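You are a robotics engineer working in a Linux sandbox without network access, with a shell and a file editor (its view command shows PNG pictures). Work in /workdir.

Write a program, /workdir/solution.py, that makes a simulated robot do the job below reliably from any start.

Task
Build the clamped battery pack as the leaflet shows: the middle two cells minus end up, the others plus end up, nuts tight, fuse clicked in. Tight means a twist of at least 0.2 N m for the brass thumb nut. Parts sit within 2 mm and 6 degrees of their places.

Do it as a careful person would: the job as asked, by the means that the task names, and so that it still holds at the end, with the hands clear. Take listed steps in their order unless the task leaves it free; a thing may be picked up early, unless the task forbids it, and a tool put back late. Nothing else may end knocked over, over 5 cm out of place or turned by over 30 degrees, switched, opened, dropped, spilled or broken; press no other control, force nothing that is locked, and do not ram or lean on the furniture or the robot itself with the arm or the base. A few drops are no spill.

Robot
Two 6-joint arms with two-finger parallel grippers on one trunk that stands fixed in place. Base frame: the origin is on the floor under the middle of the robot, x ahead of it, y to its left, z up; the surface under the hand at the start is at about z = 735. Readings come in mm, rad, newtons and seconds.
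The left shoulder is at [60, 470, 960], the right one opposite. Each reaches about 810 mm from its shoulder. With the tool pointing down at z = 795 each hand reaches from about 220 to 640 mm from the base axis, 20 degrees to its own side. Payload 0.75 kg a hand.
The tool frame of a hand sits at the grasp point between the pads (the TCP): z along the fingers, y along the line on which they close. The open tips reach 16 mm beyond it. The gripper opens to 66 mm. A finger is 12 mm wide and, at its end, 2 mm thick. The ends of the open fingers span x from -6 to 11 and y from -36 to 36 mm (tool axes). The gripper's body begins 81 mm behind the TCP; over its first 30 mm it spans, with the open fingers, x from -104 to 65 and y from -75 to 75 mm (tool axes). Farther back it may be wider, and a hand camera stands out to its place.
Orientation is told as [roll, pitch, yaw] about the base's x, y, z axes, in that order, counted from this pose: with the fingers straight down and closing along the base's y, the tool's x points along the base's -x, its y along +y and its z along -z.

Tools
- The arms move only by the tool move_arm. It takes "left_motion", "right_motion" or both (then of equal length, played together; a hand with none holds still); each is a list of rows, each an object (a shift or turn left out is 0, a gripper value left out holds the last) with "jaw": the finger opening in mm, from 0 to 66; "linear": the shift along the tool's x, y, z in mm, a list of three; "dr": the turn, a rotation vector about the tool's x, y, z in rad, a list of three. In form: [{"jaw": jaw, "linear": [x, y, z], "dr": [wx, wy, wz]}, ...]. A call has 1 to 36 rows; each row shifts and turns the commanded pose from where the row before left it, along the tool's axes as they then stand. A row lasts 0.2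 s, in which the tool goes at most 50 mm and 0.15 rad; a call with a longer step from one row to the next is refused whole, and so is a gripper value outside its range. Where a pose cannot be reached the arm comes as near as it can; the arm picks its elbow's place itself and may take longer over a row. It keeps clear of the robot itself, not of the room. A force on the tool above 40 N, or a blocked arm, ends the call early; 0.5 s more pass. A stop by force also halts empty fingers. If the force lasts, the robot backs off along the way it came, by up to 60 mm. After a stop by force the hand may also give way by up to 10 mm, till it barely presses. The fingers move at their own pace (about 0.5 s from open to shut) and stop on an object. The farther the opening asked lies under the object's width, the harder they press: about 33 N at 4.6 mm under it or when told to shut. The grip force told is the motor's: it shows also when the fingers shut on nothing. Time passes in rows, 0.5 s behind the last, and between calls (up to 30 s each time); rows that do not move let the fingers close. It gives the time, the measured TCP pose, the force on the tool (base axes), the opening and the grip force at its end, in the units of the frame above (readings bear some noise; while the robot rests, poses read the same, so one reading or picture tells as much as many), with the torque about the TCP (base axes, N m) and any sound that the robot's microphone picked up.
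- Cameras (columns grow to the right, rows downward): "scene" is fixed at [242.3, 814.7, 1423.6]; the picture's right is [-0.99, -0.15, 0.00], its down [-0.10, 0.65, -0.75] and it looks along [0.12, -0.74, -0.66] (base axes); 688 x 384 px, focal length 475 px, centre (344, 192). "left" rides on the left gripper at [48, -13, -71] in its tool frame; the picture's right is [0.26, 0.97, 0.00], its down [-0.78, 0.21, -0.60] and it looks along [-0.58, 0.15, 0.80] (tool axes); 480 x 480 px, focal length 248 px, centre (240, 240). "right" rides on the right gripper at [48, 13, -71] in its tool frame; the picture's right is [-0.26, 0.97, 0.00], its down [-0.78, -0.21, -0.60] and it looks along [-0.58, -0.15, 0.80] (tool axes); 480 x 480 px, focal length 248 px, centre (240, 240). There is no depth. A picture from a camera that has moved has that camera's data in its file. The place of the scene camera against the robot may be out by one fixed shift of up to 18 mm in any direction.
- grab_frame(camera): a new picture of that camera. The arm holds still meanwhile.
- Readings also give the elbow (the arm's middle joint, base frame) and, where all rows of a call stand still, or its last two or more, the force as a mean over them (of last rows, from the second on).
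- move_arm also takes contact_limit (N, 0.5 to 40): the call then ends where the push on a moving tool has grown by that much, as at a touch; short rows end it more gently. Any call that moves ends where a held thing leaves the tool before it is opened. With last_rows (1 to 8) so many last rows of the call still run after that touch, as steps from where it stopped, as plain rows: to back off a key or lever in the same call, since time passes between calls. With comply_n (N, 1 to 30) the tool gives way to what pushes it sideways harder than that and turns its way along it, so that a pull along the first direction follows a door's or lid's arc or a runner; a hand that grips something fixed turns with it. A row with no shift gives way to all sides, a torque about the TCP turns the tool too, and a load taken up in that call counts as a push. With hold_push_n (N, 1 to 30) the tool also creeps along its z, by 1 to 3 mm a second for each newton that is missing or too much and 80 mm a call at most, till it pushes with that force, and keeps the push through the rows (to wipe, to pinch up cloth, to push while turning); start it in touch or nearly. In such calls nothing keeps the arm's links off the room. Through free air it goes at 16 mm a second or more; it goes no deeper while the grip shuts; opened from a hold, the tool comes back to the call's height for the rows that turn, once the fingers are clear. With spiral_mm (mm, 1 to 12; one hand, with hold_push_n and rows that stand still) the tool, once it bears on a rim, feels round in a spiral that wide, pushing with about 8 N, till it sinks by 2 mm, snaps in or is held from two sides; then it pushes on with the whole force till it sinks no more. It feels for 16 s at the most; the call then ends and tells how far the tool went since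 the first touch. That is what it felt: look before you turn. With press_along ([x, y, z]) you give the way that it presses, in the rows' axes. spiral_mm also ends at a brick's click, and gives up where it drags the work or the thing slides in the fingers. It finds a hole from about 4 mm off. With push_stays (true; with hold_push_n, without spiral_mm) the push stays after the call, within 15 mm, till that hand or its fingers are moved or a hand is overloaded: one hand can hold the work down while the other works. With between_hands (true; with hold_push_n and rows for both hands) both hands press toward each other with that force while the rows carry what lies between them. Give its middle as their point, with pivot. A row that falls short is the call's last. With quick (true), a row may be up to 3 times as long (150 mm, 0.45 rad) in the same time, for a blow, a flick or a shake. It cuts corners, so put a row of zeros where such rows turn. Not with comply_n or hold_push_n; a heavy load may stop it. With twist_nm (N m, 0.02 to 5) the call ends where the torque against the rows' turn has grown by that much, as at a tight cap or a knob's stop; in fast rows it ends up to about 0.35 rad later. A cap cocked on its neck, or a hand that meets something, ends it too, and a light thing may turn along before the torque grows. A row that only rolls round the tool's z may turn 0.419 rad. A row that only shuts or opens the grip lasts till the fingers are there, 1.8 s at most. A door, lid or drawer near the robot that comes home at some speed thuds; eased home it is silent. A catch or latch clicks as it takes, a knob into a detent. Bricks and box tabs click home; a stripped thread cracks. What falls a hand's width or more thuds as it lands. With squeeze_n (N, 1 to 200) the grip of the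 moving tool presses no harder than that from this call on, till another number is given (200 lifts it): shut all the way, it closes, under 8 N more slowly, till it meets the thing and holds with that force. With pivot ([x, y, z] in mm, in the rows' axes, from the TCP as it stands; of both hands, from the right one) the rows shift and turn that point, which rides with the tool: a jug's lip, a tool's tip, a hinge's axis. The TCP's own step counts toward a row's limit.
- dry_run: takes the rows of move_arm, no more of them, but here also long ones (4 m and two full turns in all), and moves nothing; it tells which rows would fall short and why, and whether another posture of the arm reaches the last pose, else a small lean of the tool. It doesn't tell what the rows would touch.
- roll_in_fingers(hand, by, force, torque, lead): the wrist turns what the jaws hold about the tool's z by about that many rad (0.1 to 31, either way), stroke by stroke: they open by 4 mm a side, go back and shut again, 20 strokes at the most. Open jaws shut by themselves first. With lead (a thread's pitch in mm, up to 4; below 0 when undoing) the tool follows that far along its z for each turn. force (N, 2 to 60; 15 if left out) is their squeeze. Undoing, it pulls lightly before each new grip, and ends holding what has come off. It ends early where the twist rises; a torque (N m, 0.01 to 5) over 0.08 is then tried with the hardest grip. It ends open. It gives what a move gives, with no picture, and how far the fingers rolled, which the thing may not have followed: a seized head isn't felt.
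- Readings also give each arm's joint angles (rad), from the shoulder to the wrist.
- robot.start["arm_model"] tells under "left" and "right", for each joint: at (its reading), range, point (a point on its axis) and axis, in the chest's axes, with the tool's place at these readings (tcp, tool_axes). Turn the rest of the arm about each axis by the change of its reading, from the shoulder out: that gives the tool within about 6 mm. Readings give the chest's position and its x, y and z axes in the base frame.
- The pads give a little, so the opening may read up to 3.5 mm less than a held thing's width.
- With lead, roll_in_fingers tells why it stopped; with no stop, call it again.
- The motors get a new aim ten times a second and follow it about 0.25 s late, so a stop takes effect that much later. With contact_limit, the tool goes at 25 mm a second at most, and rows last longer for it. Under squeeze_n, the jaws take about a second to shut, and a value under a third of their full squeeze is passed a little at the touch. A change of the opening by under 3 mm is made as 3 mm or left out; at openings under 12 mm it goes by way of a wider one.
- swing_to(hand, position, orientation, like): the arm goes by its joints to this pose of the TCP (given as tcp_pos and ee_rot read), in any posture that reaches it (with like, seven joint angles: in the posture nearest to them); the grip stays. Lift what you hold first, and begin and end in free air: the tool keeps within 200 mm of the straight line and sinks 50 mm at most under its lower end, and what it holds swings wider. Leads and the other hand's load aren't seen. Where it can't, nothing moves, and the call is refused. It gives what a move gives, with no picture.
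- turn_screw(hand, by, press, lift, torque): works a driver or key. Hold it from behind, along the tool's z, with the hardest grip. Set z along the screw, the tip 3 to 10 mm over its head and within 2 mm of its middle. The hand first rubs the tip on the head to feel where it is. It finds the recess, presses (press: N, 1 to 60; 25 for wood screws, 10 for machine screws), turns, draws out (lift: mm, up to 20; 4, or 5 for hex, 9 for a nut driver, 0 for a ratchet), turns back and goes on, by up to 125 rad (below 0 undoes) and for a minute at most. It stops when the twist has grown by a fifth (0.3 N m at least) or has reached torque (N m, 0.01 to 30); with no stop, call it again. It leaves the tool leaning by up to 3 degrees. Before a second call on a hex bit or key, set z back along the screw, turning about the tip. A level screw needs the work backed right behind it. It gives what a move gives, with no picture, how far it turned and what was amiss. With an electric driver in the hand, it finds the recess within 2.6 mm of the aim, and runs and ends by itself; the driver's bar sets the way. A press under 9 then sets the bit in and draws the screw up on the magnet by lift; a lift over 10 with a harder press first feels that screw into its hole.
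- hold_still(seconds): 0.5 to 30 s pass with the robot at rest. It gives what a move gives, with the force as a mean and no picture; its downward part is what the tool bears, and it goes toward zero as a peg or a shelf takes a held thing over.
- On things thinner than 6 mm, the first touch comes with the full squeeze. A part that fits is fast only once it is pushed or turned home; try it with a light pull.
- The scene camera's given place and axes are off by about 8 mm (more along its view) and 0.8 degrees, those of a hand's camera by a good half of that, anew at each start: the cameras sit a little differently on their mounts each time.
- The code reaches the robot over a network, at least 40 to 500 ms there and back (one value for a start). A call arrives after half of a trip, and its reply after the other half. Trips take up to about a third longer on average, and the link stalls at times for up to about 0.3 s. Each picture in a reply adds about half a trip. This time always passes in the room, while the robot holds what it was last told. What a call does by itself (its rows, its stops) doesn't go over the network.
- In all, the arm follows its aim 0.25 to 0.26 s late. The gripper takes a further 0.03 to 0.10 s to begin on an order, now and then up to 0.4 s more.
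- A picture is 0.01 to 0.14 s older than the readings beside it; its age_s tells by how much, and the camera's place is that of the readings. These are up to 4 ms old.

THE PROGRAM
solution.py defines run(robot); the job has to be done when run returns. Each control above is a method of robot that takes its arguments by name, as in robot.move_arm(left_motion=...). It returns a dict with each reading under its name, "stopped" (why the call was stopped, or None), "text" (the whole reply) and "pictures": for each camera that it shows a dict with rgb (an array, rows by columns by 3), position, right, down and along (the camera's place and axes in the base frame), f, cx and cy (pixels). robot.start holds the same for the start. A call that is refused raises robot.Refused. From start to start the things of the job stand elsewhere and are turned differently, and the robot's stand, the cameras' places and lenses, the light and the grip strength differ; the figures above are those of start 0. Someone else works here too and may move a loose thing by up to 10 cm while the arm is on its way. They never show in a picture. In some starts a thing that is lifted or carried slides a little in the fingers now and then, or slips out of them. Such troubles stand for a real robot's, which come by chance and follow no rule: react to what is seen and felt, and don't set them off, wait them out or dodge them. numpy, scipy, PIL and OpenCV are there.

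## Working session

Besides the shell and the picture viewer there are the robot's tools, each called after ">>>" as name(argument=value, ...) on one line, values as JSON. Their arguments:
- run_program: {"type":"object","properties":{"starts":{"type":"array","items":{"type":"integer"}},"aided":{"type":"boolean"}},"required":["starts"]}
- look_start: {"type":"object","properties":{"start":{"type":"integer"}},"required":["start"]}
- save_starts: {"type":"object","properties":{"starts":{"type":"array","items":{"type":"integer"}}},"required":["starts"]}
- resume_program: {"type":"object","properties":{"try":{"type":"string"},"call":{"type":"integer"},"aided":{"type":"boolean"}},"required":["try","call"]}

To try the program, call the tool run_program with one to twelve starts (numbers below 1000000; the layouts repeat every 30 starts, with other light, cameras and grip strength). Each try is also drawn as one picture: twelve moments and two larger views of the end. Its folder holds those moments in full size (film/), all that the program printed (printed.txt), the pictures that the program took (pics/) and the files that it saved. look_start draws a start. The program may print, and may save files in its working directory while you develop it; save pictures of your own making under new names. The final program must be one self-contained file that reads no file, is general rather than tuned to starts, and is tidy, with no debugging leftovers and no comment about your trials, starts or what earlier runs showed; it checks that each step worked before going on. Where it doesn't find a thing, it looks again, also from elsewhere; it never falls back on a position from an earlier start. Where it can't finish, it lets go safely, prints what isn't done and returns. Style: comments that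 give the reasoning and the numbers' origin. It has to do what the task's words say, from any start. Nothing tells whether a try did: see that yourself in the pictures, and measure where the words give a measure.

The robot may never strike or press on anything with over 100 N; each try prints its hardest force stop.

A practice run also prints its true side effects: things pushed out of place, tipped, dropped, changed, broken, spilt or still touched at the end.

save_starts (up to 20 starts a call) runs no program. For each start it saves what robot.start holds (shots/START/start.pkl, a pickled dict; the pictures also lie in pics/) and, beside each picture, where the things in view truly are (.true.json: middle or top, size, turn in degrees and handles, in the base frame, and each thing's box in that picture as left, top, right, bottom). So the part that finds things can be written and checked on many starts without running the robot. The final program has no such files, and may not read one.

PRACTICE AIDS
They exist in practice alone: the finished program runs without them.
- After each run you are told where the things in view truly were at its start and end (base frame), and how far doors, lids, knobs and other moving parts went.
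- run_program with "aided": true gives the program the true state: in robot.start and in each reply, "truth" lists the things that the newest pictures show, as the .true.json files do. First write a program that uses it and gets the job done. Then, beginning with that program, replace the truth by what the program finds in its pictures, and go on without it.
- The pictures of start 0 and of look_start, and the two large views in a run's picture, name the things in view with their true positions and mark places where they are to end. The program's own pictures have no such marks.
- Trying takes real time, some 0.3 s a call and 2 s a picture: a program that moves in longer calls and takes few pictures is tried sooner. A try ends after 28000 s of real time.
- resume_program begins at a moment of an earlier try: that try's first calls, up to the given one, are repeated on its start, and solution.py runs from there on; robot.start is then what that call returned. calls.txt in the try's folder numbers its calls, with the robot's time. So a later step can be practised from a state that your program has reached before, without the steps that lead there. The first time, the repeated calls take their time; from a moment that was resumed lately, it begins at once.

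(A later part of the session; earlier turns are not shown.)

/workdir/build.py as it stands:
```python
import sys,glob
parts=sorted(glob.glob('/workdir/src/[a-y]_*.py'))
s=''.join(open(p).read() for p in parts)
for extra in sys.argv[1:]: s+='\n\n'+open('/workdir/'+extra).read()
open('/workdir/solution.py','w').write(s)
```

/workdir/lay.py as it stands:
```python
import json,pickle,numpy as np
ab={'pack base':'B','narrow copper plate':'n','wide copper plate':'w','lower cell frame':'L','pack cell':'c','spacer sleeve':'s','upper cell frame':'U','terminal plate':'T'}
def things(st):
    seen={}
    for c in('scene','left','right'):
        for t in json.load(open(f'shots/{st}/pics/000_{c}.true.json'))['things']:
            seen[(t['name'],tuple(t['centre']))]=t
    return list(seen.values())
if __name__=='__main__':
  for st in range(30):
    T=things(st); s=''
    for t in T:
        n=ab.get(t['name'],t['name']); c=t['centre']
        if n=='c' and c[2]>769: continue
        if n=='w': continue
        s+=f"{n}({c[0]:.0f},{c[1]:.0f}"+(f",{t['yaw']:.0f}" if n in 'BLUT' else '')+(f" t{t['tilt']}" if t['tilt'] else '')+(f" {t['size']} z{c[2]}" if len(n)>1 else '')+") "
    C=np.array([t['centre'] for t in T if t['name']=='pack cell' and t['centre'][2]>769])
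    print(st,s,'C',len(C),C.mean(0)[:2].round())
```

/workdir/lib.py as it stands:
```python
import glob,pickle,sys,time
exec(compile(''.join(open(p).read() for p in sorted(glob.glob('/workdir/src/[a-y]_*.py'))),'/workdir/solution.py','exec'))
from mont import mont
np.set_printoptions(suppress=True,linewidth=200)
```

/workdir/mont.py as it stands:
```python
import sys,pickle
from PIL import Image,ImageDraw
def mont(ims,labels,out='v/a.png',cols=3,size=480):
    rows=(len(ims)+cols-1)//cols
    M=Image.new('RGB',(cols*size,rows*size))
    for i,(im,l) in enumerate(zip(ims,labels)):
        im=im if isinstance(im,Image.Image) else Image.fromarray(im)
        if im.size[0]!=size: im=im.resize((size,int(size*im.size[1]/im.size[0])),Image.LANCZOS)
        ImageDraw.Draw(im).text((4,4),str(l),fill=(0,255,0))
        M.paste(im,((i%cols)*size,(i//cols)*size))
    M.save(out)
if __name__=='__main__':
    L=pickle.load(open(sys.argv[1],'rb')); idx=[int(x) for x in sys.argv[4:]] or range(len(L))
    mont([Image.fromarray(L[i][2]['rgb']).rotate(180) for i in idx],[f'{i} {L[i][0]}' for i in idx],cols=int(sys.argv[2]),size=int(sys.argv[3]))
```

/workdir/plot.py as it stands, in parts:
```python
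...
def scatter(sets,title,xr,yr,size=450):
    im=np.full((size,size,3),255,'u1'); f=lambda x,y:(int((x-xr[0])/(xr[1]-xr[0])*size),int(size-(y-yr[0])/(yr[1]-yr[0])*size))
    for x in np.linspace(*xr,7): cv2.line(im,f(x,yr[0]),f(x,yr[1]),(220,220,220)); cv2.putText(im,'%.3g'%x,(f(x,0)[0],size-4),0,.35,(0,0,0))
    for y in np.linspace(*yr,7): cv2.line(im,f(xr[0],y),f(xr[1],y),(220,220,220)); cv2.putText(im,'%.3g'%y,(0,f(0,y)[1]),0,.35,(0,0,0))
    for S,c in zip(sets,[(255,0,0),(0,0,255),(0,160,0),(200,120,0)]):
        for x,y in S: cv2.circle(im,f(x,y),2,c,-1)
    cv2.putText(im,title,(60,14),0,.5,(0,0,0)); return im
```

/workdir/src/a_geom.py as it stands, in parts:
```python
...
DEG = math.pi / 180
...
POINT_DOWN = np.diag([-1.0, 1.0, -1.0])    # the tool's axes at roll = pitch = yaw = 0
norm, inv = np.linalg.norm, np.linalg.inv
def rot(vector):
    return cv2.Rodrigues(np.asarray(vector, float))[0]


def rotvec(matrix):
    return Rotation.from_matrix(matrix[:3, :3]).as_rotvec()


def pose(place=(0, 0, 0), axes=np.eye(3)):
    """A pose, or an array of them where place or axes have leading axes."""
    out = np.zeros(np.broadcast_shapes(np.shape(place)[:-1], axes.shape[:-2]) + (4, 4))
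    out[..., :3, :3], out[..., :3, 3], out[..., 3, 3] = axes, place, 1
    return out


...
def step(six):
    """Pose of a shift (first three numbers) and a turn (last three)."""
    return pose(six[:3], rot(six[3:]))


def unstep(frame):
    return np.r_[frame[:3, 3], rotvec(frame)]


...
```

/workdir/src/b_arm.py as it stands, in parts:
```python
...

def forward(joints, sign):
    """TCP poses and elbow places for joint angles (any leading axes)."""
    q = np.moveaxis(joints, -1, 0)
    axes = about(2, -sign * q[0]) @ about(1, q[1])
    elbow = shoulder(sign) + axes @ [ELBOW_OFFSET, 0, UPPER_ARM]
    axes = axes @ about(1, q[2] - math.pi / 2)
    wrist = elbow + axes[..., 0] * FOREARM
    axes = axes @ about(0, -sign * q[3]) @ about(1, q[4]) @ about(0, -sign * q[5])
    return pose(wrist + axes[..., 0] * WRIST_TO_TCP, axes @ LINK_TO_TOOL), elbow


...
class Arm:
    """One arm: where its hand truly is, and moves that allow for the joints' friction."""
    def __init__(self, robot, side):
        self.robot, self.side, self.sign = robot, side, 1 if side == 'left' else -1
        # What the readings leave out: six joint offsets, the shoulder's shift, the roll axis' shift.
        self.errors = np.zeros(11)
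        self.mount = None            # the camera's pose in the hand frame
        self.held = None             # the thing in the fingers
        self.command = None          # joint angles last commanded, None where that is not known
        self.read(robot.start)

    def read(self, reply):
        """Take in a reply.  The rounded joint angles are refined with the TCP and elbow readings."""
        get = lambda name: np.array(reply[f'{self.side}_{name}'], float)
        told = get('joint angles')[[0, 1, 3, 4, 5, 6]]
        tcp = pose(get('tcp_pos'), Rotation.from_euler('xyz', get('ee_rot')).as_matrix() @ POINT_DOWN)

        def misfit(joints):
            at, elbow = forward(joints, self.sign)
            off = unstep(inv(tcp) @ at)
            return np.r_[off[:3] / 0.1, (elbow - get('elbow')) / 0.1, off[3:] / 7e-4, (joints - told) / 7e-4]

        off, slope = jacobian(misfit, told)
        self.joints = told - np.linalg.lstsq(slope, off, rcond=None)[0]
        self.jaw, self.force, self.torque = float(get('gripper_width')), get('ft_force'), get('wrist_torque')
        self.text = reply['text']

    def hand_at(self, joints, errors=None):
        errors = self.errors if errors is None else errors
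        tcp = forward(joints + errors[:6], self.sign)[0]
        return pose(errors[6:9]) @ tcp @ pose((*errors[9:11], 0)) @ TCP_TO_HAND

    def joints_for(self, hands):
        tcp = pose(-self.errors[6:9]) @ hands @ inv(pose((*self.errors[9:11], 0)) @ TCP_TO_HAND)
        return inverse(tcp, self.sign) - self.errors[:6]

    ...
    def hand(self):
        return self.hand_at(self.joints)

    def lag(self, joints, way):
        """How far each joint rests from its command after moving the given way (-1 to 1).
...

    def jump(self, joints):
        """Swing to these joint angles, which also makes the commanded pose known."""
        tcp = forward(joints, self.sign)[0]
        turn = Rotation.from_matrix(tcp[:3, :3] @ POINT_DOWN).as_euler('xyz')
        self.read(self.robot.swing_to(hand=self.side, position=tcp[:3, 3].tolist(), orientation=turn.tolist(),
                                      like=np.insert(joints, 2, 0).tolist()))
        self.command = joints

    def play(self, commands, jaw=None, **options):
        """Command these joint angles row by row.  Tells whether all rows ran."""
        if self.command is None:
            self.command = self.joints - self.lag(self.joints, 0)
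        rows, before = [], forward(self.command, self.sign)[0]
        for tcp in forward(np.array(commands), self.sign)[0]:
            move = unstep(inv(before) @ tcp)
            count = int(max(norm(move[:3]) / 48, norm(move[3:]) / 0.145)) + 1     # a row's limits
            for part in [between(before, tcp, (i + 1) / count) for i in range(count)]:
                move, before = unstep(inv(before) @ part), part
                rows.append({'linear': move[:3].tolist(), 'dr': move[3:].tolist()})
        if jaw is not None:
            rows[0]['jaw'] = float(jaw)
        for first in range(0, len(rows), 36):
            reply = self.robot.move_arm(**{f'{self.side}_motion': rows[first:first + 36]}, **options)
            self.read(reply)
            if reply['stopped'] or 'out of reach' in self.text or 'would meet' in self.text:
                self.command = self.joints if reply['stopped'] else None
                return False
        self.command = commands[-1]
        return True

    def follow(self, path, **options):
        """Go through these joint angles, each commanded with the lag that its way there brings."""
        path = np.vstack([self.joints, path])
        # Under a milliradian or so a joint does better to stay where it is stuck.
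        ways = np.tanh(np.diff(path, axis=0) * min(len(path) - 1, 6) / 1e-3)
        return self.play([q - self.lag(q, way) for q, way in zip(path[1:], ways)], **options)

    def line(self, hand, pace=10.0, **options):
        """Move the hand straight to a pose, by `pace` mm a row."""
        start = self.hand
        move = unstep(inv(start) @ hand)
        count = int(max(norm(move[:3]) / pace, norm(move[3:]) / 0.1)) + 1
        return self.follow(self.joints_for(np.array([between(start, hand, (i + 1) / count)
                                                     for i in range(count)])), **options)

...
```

View /workdir/start0/pics/000_scene.png

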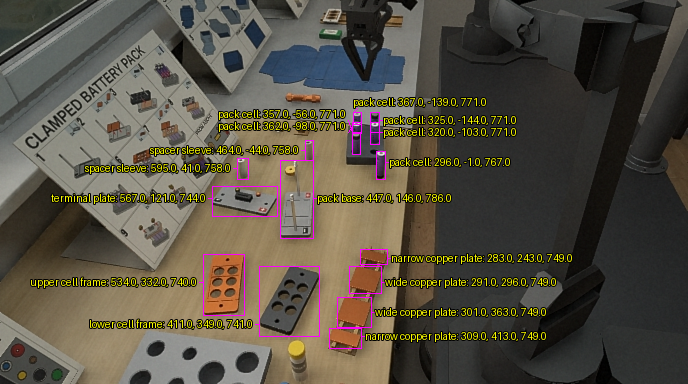

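```bash
cd /workdir && python3 - <<'E'
s=open('src/b_arm.py').read()
a=s.index("    def jump(self, joints):"); b=s.index("    def follow(self")
s=s[:a]+'''    def jump(self, joints):
        """Swing to these joint angles, which also makes the commanded pose known."""
        tcp = forward(joints, self.sign)[0]
        place, turn = tcp[:3, 3].round(1), Rotation.from_matrix(tcp[:3, :3] @ POINT_DOWN).as_euler('xyz').round(3)
        self.read(self.robot.swing_to(hand=self.side, position=place.tolist(), orientation=turn.tolist(),
                                      like=np.insert(joints, 2, 0).tolist()))
        self.command = tcp_pose(place, turn)

    def play(self, commands, jaw=None, **options):
        """Command these joint angles row by row.  Tells whether all rows ran."""
        if self.command is None:
            self.command = forward(self.joints - self.lag(self.joints, 0), self.sign)[0]
        rows = []
        for tcp in forward(np.array(commands), self.sign)[0]:
            move = unstep(inv(self.command) @ tcp)
            for left in range(int(max(norm(move[:3]) / 48, norm(move[3:]) / 0.145)) + 1, 0, -1):   # a row's limits
                # The robot takes rows to 0.1 mm and 0.1 mrad; summing just those keeps the command exact.
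                move = unstep(inv(self.command) @ tcp) / left
                move = np.r_[move[:3].round(1), move[3:].round(4)]
                self.command = self.command @ step(move)
                rows.append({'linear': move[:3].tolist(), 'dr': move[3:].tolist()})
        if jaw is not None:
            rows[0]['jaw'] = float(jaw)
        for first in range(0, len(rows), 36):
            reply = self.robot.move_arm(**{f'{self.side}_motion': rows[first:first + 36]}, **options)
            self.read(reply)
            if reply['stopped'] or 'out of reach' in self.text or 'would meet' in self.text:
                self.command = forward(self.joints, self.sign)[0] if reply['stopped'] else None
                return False
        return True

'''+s[b:]
s=s.replace('''        tcp = pose(get('tcp_pos'), Rotation.from_euler('xyz', get('ee_rot')).as_matrix() @ POINT_DOWN)
''','''        tcp = tcp_pose(get('tcp_pos'), get('ee_rot'))
''').replace('''def forward(joints, sign):''','''def tcp_pose(place, angles):
    return pose(place, Rotation.from_euler('xyz', angles).as_matrix() @ POINT_DOWN)


def forward(joints, sign):''').replace("# joint angles last commanded, None where that is not known","# the TCP pose last commanded, None where that is not known")
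open('src/b_arm.py','w').write(s)
E
cat > p_pulse.py <<'E'
import pickle
def aim(x,y,z,yaw,tilt): return pose((x,y,z),rot(Z*yaw*DEG)@rot(-Y*tilt*DEG)@POINT_DOWN)
def run(robot):
    np.set_printoptions(suppress=True,linewidth=200)
    D=[]; E=[]; A=[Arm(robot,s) for s in('left','right')]
    def go(a,h):
        q=a.joints_for(h); n=int(abs(q-a.joints).max()/.1)+2; s=(1-np.cos(np.arange(1,n+1)/n*np.pi))/2
        if not a.follow(a.joints+(q-a.joints)*s[:,None]): print('stop',a.text[-300:])
    a=A[1]; q0=a.joints_for(aim(400,-130,900,45,0))
    def mid():
        out=[]
        for s in(1,-1,1,-1):
            a.play([q0+s*np.array([20,60,-30,20,20,20])*1e-3*k for k in(.5,1,.5,0)]); out.append(a.joints-q0)
        return (np.mean(out,0)*1e3).round(1)
    try:
        for b in A: b.jump(b.joints_for(aim(300,400*b.sign,980,0,-10)))
        a.jump(q0); print(mid())
        rng=np.random.default_rng(int(robot.start['left_tcp_pos'][0]*10))
        for i in range(6):
            r=rng.uniform(430,560); t=rng.choice([0,0,15]); r+=t*3; az=rng.uniform(35,55)
            h=aim(60+r*np.cos(az*DEG),-470+r*np.sin(az*DEG),870,az+(rng.uniform(-90,90) if t==0 else 0),t); go(a,pose(Z*30)@h); a.line(h)
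            q=a.joints; a.play([q-a.lag(q,0)]); D.append(('relax',q,0*q,a.joints-q))
            for k in range(32):
                q=a.joints; c=q-a.lag(q,0); p=np.zeros(6); mode=k%4
                js=(0,4) if mode<2 else (2,3)
                for j in js: p[j]=rng.choice([-1,1])*rng.uniform(*{0:(2,11),4:(4,24),2:(8,30),3:(2,18)}[j])*1e-3
                a.play([c+p,c] if mode%2==0 else [c+p,c+p,c]); D.append(('pulse%d'%(mode%2),q,p,a.joints-q))
            for k in range(3):
                q=a.joints; c=q-a.lag(q,0); g=q+[0,.008,0,0,0,0]; c[1]=(g-a.lag(g,1))[1]; a.play([c]); D.append(('dip',q,g-q,a.joints-q))
        go(a,a.hand_at(q0)); print(mid())
        for i in range(24):
            r=rng.uniform(430,560); t=rng.choice([0,0,15]); r+=t*3; az=rng.uniform(35,55); mode=i%4
            h=aim(60+r*np.cos(az*DEG),-470+r*np.sin(az*DEG),870,az+(rng.uniform(-90,90) if t==0 else 0),t); go(a,pose(Z*40)@h); e=[]; off=np.zeros(3)
            for k,z in enumerate((12,6,3,0)):
                goal=pose(Z*z)@h; a.line(pose(off)@goal,pace=10 if k==0 else (10,1.5,10,1.5)[mode]); err=goal[:3,3]-a.hand[:3,3]
                if mode in(2,3): off=off+.6*err
                e.append(np.r_[rot(-Z*az*DEG)@err,rotvec(a.hand@inv(goal)),a.joints-a.joints_for(goal)])
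            E.append((mode,r,t,np.array(e)))
        go(a,a.hand_at(q0)); print(mid())
    finally: pickle.dump((D,E),open('log.pkl','wb'))
E
python3 build.py p_pulse.py; cat plot.py
```

```text
import numpy as np,cv2
def scatter(sets,title,xr,yr,size=450):
    im=np.full((size,size,3),255,'u1'); f=lambda x,y:(int((x-xr[0])/(xr[1]-xr[0])*size),int(size-(y-yr[0])/(yr[1]-yr[0])*size))
    for x in np.linspace(*xr,7): cv2.line(im,f(x,yr[0]),f(x,yr[1]),(220,220,220)); cv2.putText(im,'%.3g'%x,(f(x,0)[0],size-4),0,.35,(0,0,0))
    for y in np.linspace(*yr,7): cv2.line(im,f(xr[0],y),f(xr[1],y),(220,220,220)); cv2.putText(im,'%.3g'%y,(0,f(0,y)[1]),0,.35,(0,0,0))
    for S,c in zip(sets,[(255,0,0),(0,0,255),(0,160,0),(200,120,0)]):
        for x,y in S: cv2.circle(im,f(x,y),2,c,-1)
    cv2.putText(im,title,(60,14),0,.5,(0,0,0)); return im
```

>>> run_program(starts=[12,13])

```text
start 12: the program ran to its end; ended at 555 s after 365 calls; force stops 0; side effects: none; picture: runs/013_start12/film.png
truly, at the start (base frame, mm): pack base middle [279.0, 22.0, 786.0], turned -88.0 degrees; narrow copper plate middle [322.0, 309.0, 749.0], turned -97.0 degrees; wide copper plate middle [316.0, 259.0, 749.0], turned -97.0 degrees; wide copper plate middle [308.0, 192.0, 749.0], turned -97.0 degrees; narrow copper plate middle [301.0, 138.0, 749.0], turned -97.0 degrees; lower cell frame middle [428.0, 199.0, 741.0], turned -80.0 degrees; pack cell middle [430.0, -78.0, 771.0], turned -117.0 degrees; pack cell middle [449.0, -135.0, 771.0], turned -117.0 degrees; pack cell middle [393.0, -153.0, 771.0], turned -117.0 degrees; pack cell middle [468.0, -97.0, 771.0], turned -117.0 degrees; pack cell middle [412.0, -116.0, 771.0], turned -117.0 degrees; pack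 cell middle [430.0, -172.0, 771.0], turned -117.0 degrees; spacer sleeve middle [448.0, -7.0, 758.0], turned 10.0 degrees; spacer sleeve middle [337.0, -77.0, 758.0], turned -15.0 degrees; upper cell frame middle [556.0, 226.0, 740.0], turned -106.0 degrees; terminal plate middle [494.0, 66.0, 744.0], turned -2.0 degrees
truly, at the end (base frame, mm): pack base middle [279.0, 22.0, 786.0], turned -88.0 degrees; narrow copper plate middle [322.0, 309.0, 749.0], turned -97.0 degrees; wide copper plate middle [316.0, 259.0, 749.0], turned -97.0 degrees; wide copper plate middle [308.0, 192.0, 749.0], turned -97.0 degrees; narrow copper plate middle [301.0, 138.0, 749.0], turned -97.0 degrees; lower cell frame middle [428.0, 199.0, 741.0], turned -80.0 degrees; pack cell middle [430.0, -78.0, 771.0], turned -117.0 degrees; pack cell middle [449.0, -135.0, 771.0], turned -117.0 degrees; pack cell middle [393.0, -153.0, 771.0], turned -117.0 degrees; pack cell middle [468.0, -97.0, 771.0], turned -117.0 degrees; pack cell middle [412.0, -116.0, 771.0], turned -117.0 degrees; pack cell middle [430.0, -172.0, 771.0], turned -117.0 degrees; spacer sleeve middle [448.0, -7.0, 758.0], turned 10.0 degrees; spacer sleeve middle [337.0, -77.0, 758.0], turned -15.0 degrees; upper cell frame middle [556.0, 226.0, 740.0], turned -106.0 degrees; terminal plate middle [494.0, 66.0, 744.0], turned -2.0 degrees
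[-1.2 26.5  2.2  0.3  3.6 -3.4]
[ 1.1 26.   6.  -2.6  0.1  1.9]
[ 1.9 28.1  2.5 -5.1 -0.3  2.2]

start 13: the program ran to its end; ended at 477 s after 365 calls; force stops 0; side effects: none; picture: runs/013_start13/film.png
truly, at the start (base frame, mm): pack base middle [278.0, -37.0, 786.0], turned 96.0 degrees; narrow copper plate middle [347.0, 436.0, 749.0], turned -102.0 degrees; wide copper plate middle [337.0, 387.0, 749.0], turned -102.0 degrees; wide copper plate middle [323.0, 320.0, 749.0], turned -102.0 degrees; narrow copper plate middle [312.0, 267.0, 749.0], turned -102.0 degrees; lower cell frame middle [323.0, 134.0, 741.0], turned 161.0 degrees; pack cell middle [365.0, -10.0, 771.0], turned -80.0 degrees; pack cell middle [414.0, -43.0, 771.0], turned -80.0 degrees; pack cell middle [380.0, -92.0, 771.0], turned -80.0 degrees; pack cell middle [407.0, -2.0, 771.0], turned -80.0 degrees; pack cell middle [373.0, -51.0, 771.0], turned -80.0 degrees; pack cell middle [422.0, -85.0, 771.0], turned -80.0 degrees; spacer sleeve middle [610.0, 367.0, 758.0], turned 153.0 degrees; spacer sleeve middle [430.0, 125.0, 758.0], turned 33.0 degrees; upper cell frame middle [466.0, 408.0, 740.0], turned -94.0 degrees; terminal plate middle [524.0, 184.0, 744.0], turned 51.0 degrees
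truly, at the end (base frame, mm): pack base middle [278.0, -37.0, 786.0], turned 96.0 degrees; narrow copper plate middle [347.0, 436.0, 749.0], turned -102.0 degrees; wide copper plate middle [337.0, 387.0, 749.0], turned -102.0 degrees; wide copper plate middle [323.0, 320.0, 749.0], turned -102.0 degrees; narrow copper plate middle [312.0, 267.0, 749.0], turned -102.0 degrees; lower cell frame middle [323.0, 134.0, 741.0], turned 161.0 degrees; pack cell middle [365.0, -10.0, 771.0], turned -80.0 degrees; pack cell middle [414.0, -43.0, 771.0], turned -80.0 degrees; pack cell middle [380.0, -92.0, 771.0], turned -80.0 degrees; pack cell middle [407.0, -2.0, 771.0], turned -80.0 degrees; pack cell middle [373.0, -51.0, 771.0], turned -80.0 degrees; pack cell middle [422.0, -85.0, 771.0], turned -80.0 degrees; spacer sleeve middle [610.0, 367.0, 758.0], turned 153.0 degrees; spacer sleeve middle [430.0, 125.0, 758.0], turned 33.0 degrees; upper cell frame middle [466.0, 408.0, 740.0], turned -94.0 degrees; terminal plate middle [524.0, 184.0, 744.0], turned 51.0 degrees
[-0.2 24.9  6.   0.9  0.8  1. ]
[ 0.5 24.7  4.8  0.1  2.9  2.1]
[ 0.3 24.8  6.  -0.6  1.5  1.1]
```

```bash
cd /workdir && cat > m10.py <<'E'
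from lib import *
from plot import scatter
R_=[pickle.load(open(f'runs/013_start{st}/log.pkl','rb')) for st in(12,13)]
D=sum([r[0] for r in R_],[]); E=sum([r[1] for r in R_],[]); ims=[]
for j,R in((0,12),(4,24),(2,30),(3,18)):
    ims.append(scatter([[(d[2][j]*1e3,d[3][j]*1e3) for d in D if d[0]==t and d[2][j]] for t in('pulse0','pulse1')],f'joint {j}',(-R,R),(-R*.75,R*.75),500))
mont(ims,['']*4,cols=2,size=500)
for t in('relax','dip'):
    F=np.array([d[3] for d in D if d[0]==t])*1e3; print(t,F.mean(0).round(2),F.std(0).round(2))
for j in(4,2):
    F=np.array([d[3] for d in D if d[0][0]=='p' and d[2][j]])*1e3; print(j,F.mean(0).round(2),F.std(0).round(2))
for m in range(4):
    e=np.array([x[3] for x in E if x[0]==m]); print('mode',m)
    for k in range(e.shape[1]): print('  mean',e[:,k,:3].mean(0).round(2),'sd',e[:,k,:3].std(0).round(2),'q',(e[:,k,6:].mean(0)*1e3).round(1),(e[:,k,6:].std(0)*1e3).round(1),'lat',np.percentile(norm(e[:,k,:2],axis=1),[50,90]).round(2))
E
python3 m10.py
```

```text
relax [-0.01  0.68  0.89 -0.95 -0.42  0.33] [0.52 0.39 0.73 1.54 1.94 1.57]
dip [-0.05 10.18  0.06 -0.03 -0.54 -0.14] [0.49 2.34 1.59 1.19 2.12 0.69]
4 [ 0.12 -0.18 -0.44 -0.46  0.5   0.26] [2.39 0.55 1.37 1.77 5.41 1.82]
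2 [ 0.03 -0.14 -0.96 -0.18  0.4  -0.12] [0.47 0.38 5.98 3.31 2.27 1.55]
mode 0
  mean [ 0.52 -0.04  1.51] sd [0.61 0.31 0.57] q [ 0.7  0.8  3.7 -1.5 -3.3  2.6] [0.9 2.9 5.  1.6 4.7 2.2] lat [0.58 0.94]
  mean [ 0.37 -0.02  1.26] sd [0.33 0.19 0.89] q [ 0.6  1.   2.7 -1.2 -2.8  1.9] [0.8 2.2 4.2 1.6 4.9 2.3] lat [0.48 0.78]
  mean [-0.11 -0.01  0.93] sd [0.54 0.34 0.81] q [ 0.1  1.3  1.   0.  -2.4  0.6] [0.7 1.4 3.5 2.1 4.5 3.1] lat [0.62 0.72]
  mean [0.3  0.19 1.14] sd [0.43 0.51 0.96] q [ 0.   0.9  2.5 -0.9 -2.8  0.8] [0.7 2.  3.  2.4 3.3 2.7] lat [0.78 1.05]
mode 1
  mean [0.54 0.08 1.49] sd [0.54 0.4  0.38] q [ 0.2  0.7  3.8 -1.1 -3.   0.9] [1.  2.6 5.  1.5 4.9 2.5] lat [0.69 1.12]
  mean [0.49 0.02 1.34] sd [0.62 0.29 1.09] q [ 0.4  1.3  2.1 -1.2 -1.2  0.9] [0.7 2.6 4.9 1.8 5.3 2.4] lat [0.72 1.15]
  mean [-0.15  0.07  0.62] sd [0.67 0.3  0.68] q [ 0.3  1.3 -0.3 -1.1 -0.8  0.6] [0.6 1.8 4.3 1.1 3.3 1.6] lat [0.42 0.79]
  mean [0.35 0.19 0.93] sd [0.51 0.4  0.91] q [ 0.   1.3  0.7 -1.1 -0.2  0.2] [0.7 1.7 3.6 1.1 3.8 1.7] lat [0.78 1.01]
mode 2
  mean [0.46 0.25 1.44] sd [0.39 0.27 0.51] q [-0.3  0.2  4.4 -0.5 -4.  -0.7] [0.9 1.5 2.9 1.6 3.4 2.1] lat [0.7  1.05]
  mean [-0.12  0.23  0.53] sd [0.69 0.23 0.74] q [-0.1  1.9 -1.6 -0.9  1.  -0.1] [0.7 1.9 3.5 1.4 4.2 2.3] lat [0.52 1.15]
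  mean [ 0.05  0.08 -0.37] sd [0.36 0.25 1.12] q [ 0.1  0.1 -1.7 -0.6  2.6 -0.1] [0.6 2.4 3.  2.  3.8 2. ] lat [0.39 0.7 ]
  mean [-0.2  -0.15  0.05] sd [0.91 0.47 1.42] q [ 0.4  0.1 -0.1 -0.3 -1.   0.2] [0.7 2.9 7.5 2.2 5.7 2.1] lat [0.55 1.38]
mode 3
  mean [0.3  0.28 1.21] sd [0.44 0.44 0.56] q [-0.2  0.7  3.1 -1.  -3.4  1.8] [0.7 2.4 3.7 1.5 4.  3.9] lat [0.72 0.94]
  mean [-0.37 -0.12  0.53] sd [0.66 0.71 1.09] q [ 0.7  1.8 -1.2 -1.1 -0.7  1.5] [1.4 1.8 3.9 1.8 4.5 3.2] lat [0.9  1.65]
  mean [ 0.03 -0.17 -0.37] sd [0.98 0.4  1.34] q [ 0.4 -0.9  0.2 -0.4  0.2  1.3] [1.3 3.6 6.5 1.9 4.6 2.4] lat [0.81 1.3 ]
  mean [0.3  0.06 0.53] sd [0.89 0.47 1.86] q [ 0.1  0.1  1.7 -0.7 -1.2  0.8] [1.3 3.  5.9 2.  5.3 2.3] lat [0.91 1.6 ]
```

View /workdir/v/a.png

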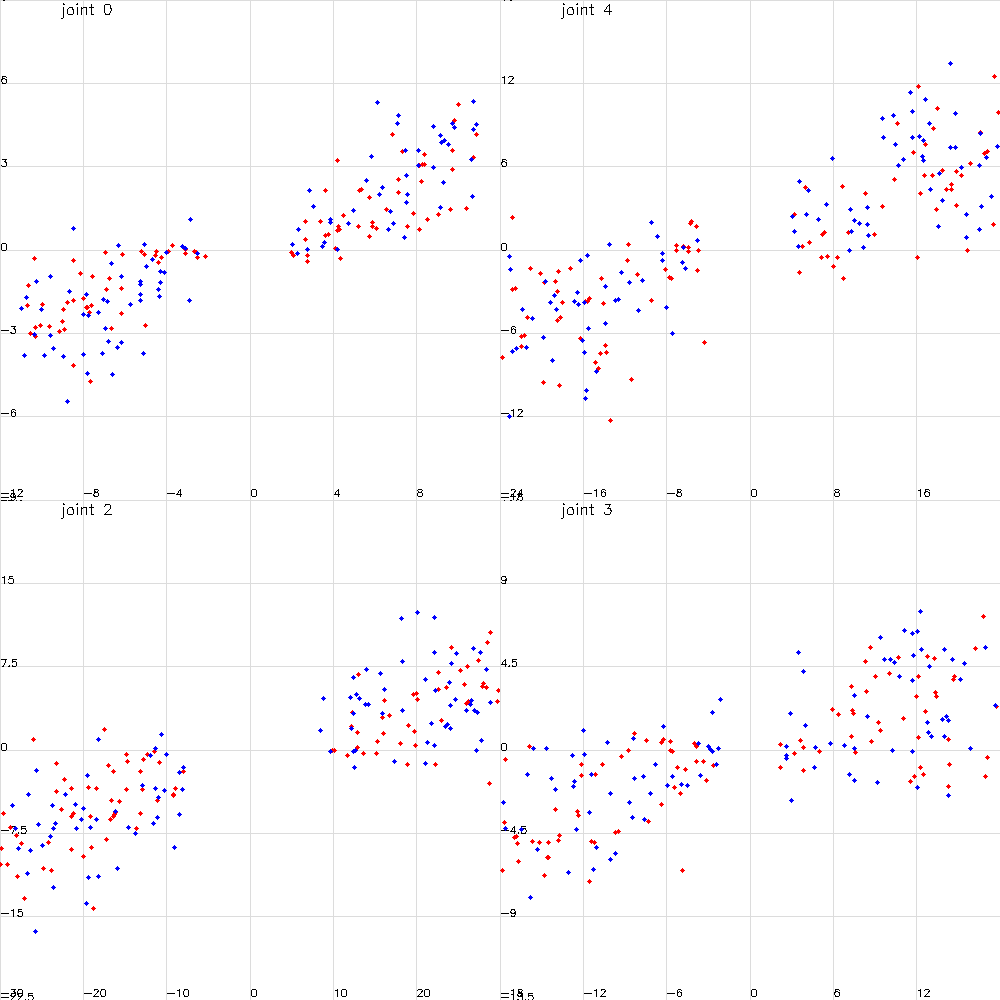

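```bash
cd /workdir
cat > m13.py <<'E'
from lib import *
L=pickle.load(open('runs/006_start0/log.pkl','rb'))
idx=[12,14,36,37,38,40,41,42,44,46,48,50]
mont([np.rot90(L[i][2]['rgb'],2) for i in idx],[f'{i} {L[i][0]}' for i in idx],cols=4,size=480)
E
python3 m13.py; python3 lay.py | cut -c1-230
```

```text
0 B(447,146,-80) n(309,413) n(283,243) L(411,349,-101) c(296,-1) s(464,-44) s(595,41) U(534,332,-77) T(567,121,172)  C 5 [ 346. -108.]
1 B(434,-117,9) n(290,205) n(290,33) L(421,156,75) s(552,-204) s(468,-196) U(582,50,-67) T(606,-115,-1)  C 6 [ 326. -289.]
2 B(535,-12,-122) n(468,331) n(455,159) L(379,53,-6) s(552,133) s(632,104) U(538,301,-91) T(661,225,93)  C 6 [ 369. -112.]
3 B(420,165,103) n(320,312) n(322,140) L(424,-2,-157) s(556,-228) s(398,-102) U(554,204,-108) T(582,-4,-48)  C 6 [ 392. -203.]
4 B(424,-24,-84) n(319,285) n(344,115) L(428,245,-85) s(547,-192) s(293,-194) U(556,190,-91) T(580,40,-116)  C 6 [ 411. -198.]
5 B(297,8,103) n(304,308) n(293,136) L(486,13,-83) s(647,-179) s(420,-38) U(448,220,-72) T(600,54,63)  C 6 [ 371. -167.]
6 B(332,85,20) n(336,442) n(310,272) L(501,167,90) s(450,275) s(619,297) U(419,374,-89) T(574,195,-91)  C 6 [345. -59.]
7 B(331,158,-177) n(315,514) n(280,346) L(409,381,106) s(429,247) s(527,139) U(520,412,-68) T(519,236,-141)  C 6 [332.  14.]
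8 B(335,66,-166) n(287,363) n(276,192) L(372,223,-97) s(620,-169) s(463,152) U(498,286,-119) T(507,49,169)  C 6 [ 326. -122.]
9 B(464,-21,-93) n(301,294) n(310,122) L(419,174,-94) s(507,-220) s(362,-9) U(503,234,-97) T(581,69,-15)  C 6 [ 312. -157.]
10 B(429,-85,4) n(373,288) n(316,126) L(371,17,159) s(607,-124) s(537,-145) U(492,221,-88) T(598,256,92)  C 6 [ 375. -202.]
11 B(402,33,-179) n(309,361) n(308,189) L(404,337,85) s(530,222) s(353,126) U(507,338,-109) T(555,101,-22)  C 6 [303. -88.]
12 B(279,22,-88) n(322,309) n(301,138) L(428,199,-80) s(448,-7) s(337,-77) U(556,226,-106) T(494,66,-2)  C 6 [ 430. -125.]
13 B(278,-37,96) n(347,436) n(312,267) L(323,134,161) s(610,367) s(430,125) U(466,408,-94) T(524,184,51)  C 6 [394. -47.]
14 B(531,-2,-103) n(338,310) n(301,142) L(617,260,94) s(423,187) s(592,-243) U(533,189,-82) T(383,13,37)  C 6 [ 334. -171.]
15 B(462,100,-179) n(294,395) n(314,225) L(284,83,90) s(282,-87) s(371,213) U(465,305,-127) T(580,137,-102)  C 6 [372. -70.]
16 B(402,87,-162) n(339,389) n(344,217) L(429,259,-87) s(297,-10) s(485,-95) U(545,297,-104) T(557,95,-97)  C 6 [ 355. -113.]
17 B(445,100,-90) n(302,332) n(289,160) L(412,343,-98) s(314,105) s(368,180) U(536,290,-64) T(554,136,100)  C 6 [340. -16.]
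18 B(331,78,-16) n(283,391) n(324,224) L(588,251,94) s(263,0) s(360,155) U(476,280,-119) T(497,101,146)  C 6 [ 337. -106.]
19 B(481,-109,86) n(331,284) n(339,112) L(356,-8,49) s(551,186) s(420,-100) U(449,255,-126) T(599,51,-3)  C 6 [ 342. -207.]
20 B(381,89,153) n(374,371) n(333,204) L(476,285,-82) s(543,4) s(500,-101) U(606,278,-84) T(580,105,-89)  C 6 [367. -91.]
21 B(508,1,8) n(283,277) n(301,106) L(410,142,-78) s(542,-139) s(486,-96) U(504,209,-97) T(604,218,-90)  C 6 [ 343. -120.]
22 B(372,19,-41) n(310,319) n(290,149) L(403,170,-108) s(262,-184) s(274,17) U(560,225,-116) T(523,-31,-6)  C 6 [ 358. -149.]
23 B(529,87,163) n(305,404) n(332,234) L(336,122,-147) s(440,-28) s(541,-57) U(475,290,-82) T(598,229,99)  C 6 [346. -75.]
24 B(459,80,-79) n(313,296) n(349,128) L(430,327,-86) s(279,-21) s(371,8) U(642,226,-111) T(630,84,-145)  C 6 [ 364. -105.]
25 B(396,45,179) n(325,327) n(294,157) L(411,322,-98) s(498,-165) s(309,-53) U(604,235,-91) T(515,127,89)  C 6 [391. -98.]
26 B(372,0,142) n(372,301) n(347,130) L(615,175,-72) s(599,-97) s(263,-22) U(516,193,-80) T(587,21,-85)  C 6 [ 342. -142.]
27 B(438,42,53) n(302,312) n(331,143) L(294,-30,111) s(383,-98) s(541,-197) U(538,241,-95) T(581,-9,-16)  C 6 [ 352. -212.]
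28 B(592,338,-86) n(321,408) n(364,241) L(363,44,-138) s(407,144) s(578,-39) U(460,294,-110) T(564,73,30)  C 6 [ 300. -115.]
29 B(380,91,-180) n(316,353) n(297,182) L(412,290,62) s(492,79) s(477,17) U(580,194,-69) T(587,48,-31)  C 6 [ 348. -122.]
```

View /workdir/v/a.png

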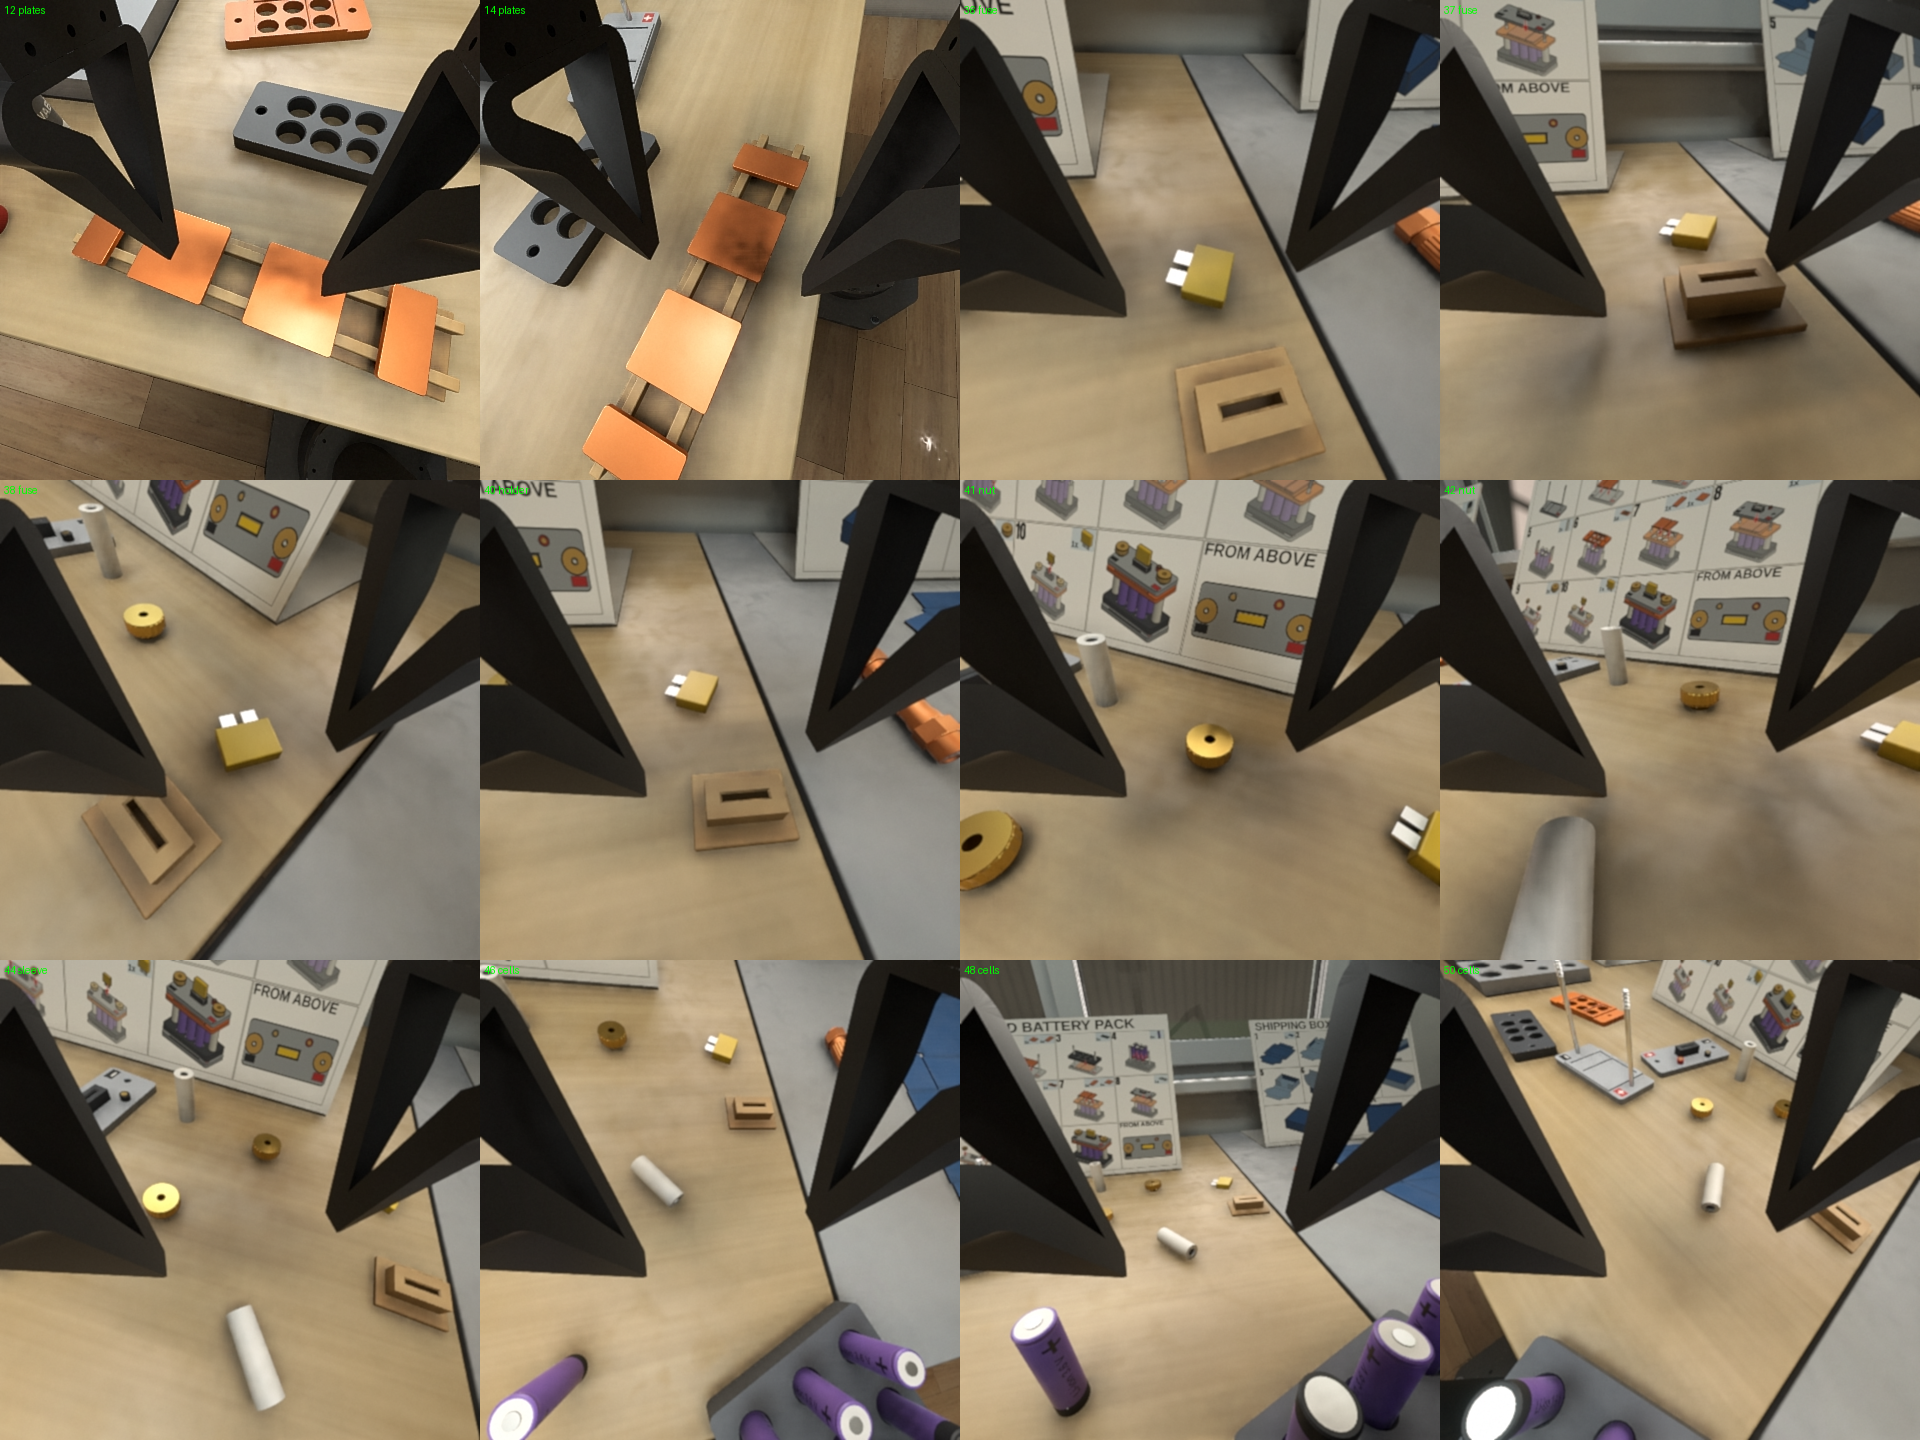

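```bash
cd /workdir && cat > m13.py <<'E'
from lib import *
L=pickle.load(open('runs/006_start0/log.pkl','rb'))
def crop(i,x,y,r): 
    im=np.ascontiguousarray(np.rot90(L[i][2]['rgb'],2)); return cv2.warpAffine(im,np.array([[1,0,r-x],[0,1,r-y]])*(200/r),(400,400),flags=cv2.INTER_CUBIC)
C=[crop(36,240,275,50),crop(38,250,258,50),crop(37,250,230,40),crop(42,450,265,45),crop(41,250,265,35),crop(42,260,215,28),crop(41,30,370,50),crop(38,143,140,30),crop(48,90,400,70),crop(48,400,400,80),crop(41,135,190,45),crop(46,400,420,70)]
mont(C,['']*12,cols=4,size=400)
N={}
for st in range(12):
    for d in pickle.load(open(f'runs/010_start{st}/log.pkl','rb'))[:-1]:
        for t in d['truth'] or []: N.setdefault(t['name'],{})[st]=t
for n,v in N.items(): print(n,len(v),{k:x for k,x in list(v.values())[0].items() if k not in('name','box')})
print([(s,t['centre'],t['yaw'],t['tilt'],t['size']) for s,t in N['yellow fuse'].items()])
E
python3 m13.py | cut -c1-900
```

```text
pack base 12 {'centre': [447.0, 146.0, 786.0], 'size': [124.0, 58.0, 102.0], 'yaw': -80.0, 'tilt': 0, 'foot_top_z': [735.0, 837.0]}
narrow copper plate 12 {'centre': [283.0, 243.0, 749.0], 'size': [21.0, 46.0, 4.0], 'yaw': -99.0, 'tilt': 0, 'foot_top_z': [747.0, 751.0]}
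wide copper plate 12 {'centre': [291.0, 296.0, 749.0], 'size': [45.0, 46.0, 4.0], 'yaw': -99.0, 'tilt': 0, 'foot_top_z': [747.0, 751.0]}
lower cell frame 12 {'centre': [411.0, 349.0, 741.0], 'size': [124.0, 56.0, 12.0], 'yaw': -101.0, 'tilt': 0, 'foot_top_z': [735.0, 747.0]}
pack cell 12 {'centre': [367.0, -139.0, 771.0], 'size': [18.0, 18.0, 65.0], 'yaw': -83.0, 'tilt': 0, 'foot_top_z': [739.0, 804.0]}
spacer sleeve 12 {'centre': [595.0, 41.0, 758.0], 'size': [16.0, 16.0, 46.0], 'yaw': -118.0, 'tilt': 0, 'foot_top_z': [735.0, 781.0]}
upper cell frame 12 {'centre': [534.0, 332.0, 740.0], 'size': [124.0, 56.0, 9.0], 'yaw': -77.0, 'tilt': 0, 'foot_top_z': [735.0, 744.0]}
terminal plate 12 {'centre': [567.0, 121.0, 744.0], 'size': [124.0, 56.0, 19.0], 'yaw': 172.0, 'tilt': 0, 'foot_top_z': [735.0, 754.0]}
brass thumb nut 3 {'centre': [488.0, -104.0, 742.0], 'size': [25.0, 25.0, 14.0], 'yaw': -66.0, 'tilt': 0, 'foot_top_z': [735.0, 749.0]}Traceback (most recent call last):
  File "/workdir/m13.py", line 12, in <module>
    print([(s,t['centre'],t['yaw'],t['tilt'],t['size']) for s,t in N['yellow fuse'].items()])
                                                                   ~^^^^^^^^^^^^^^^
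KeyError: 'yellow fuse'
```

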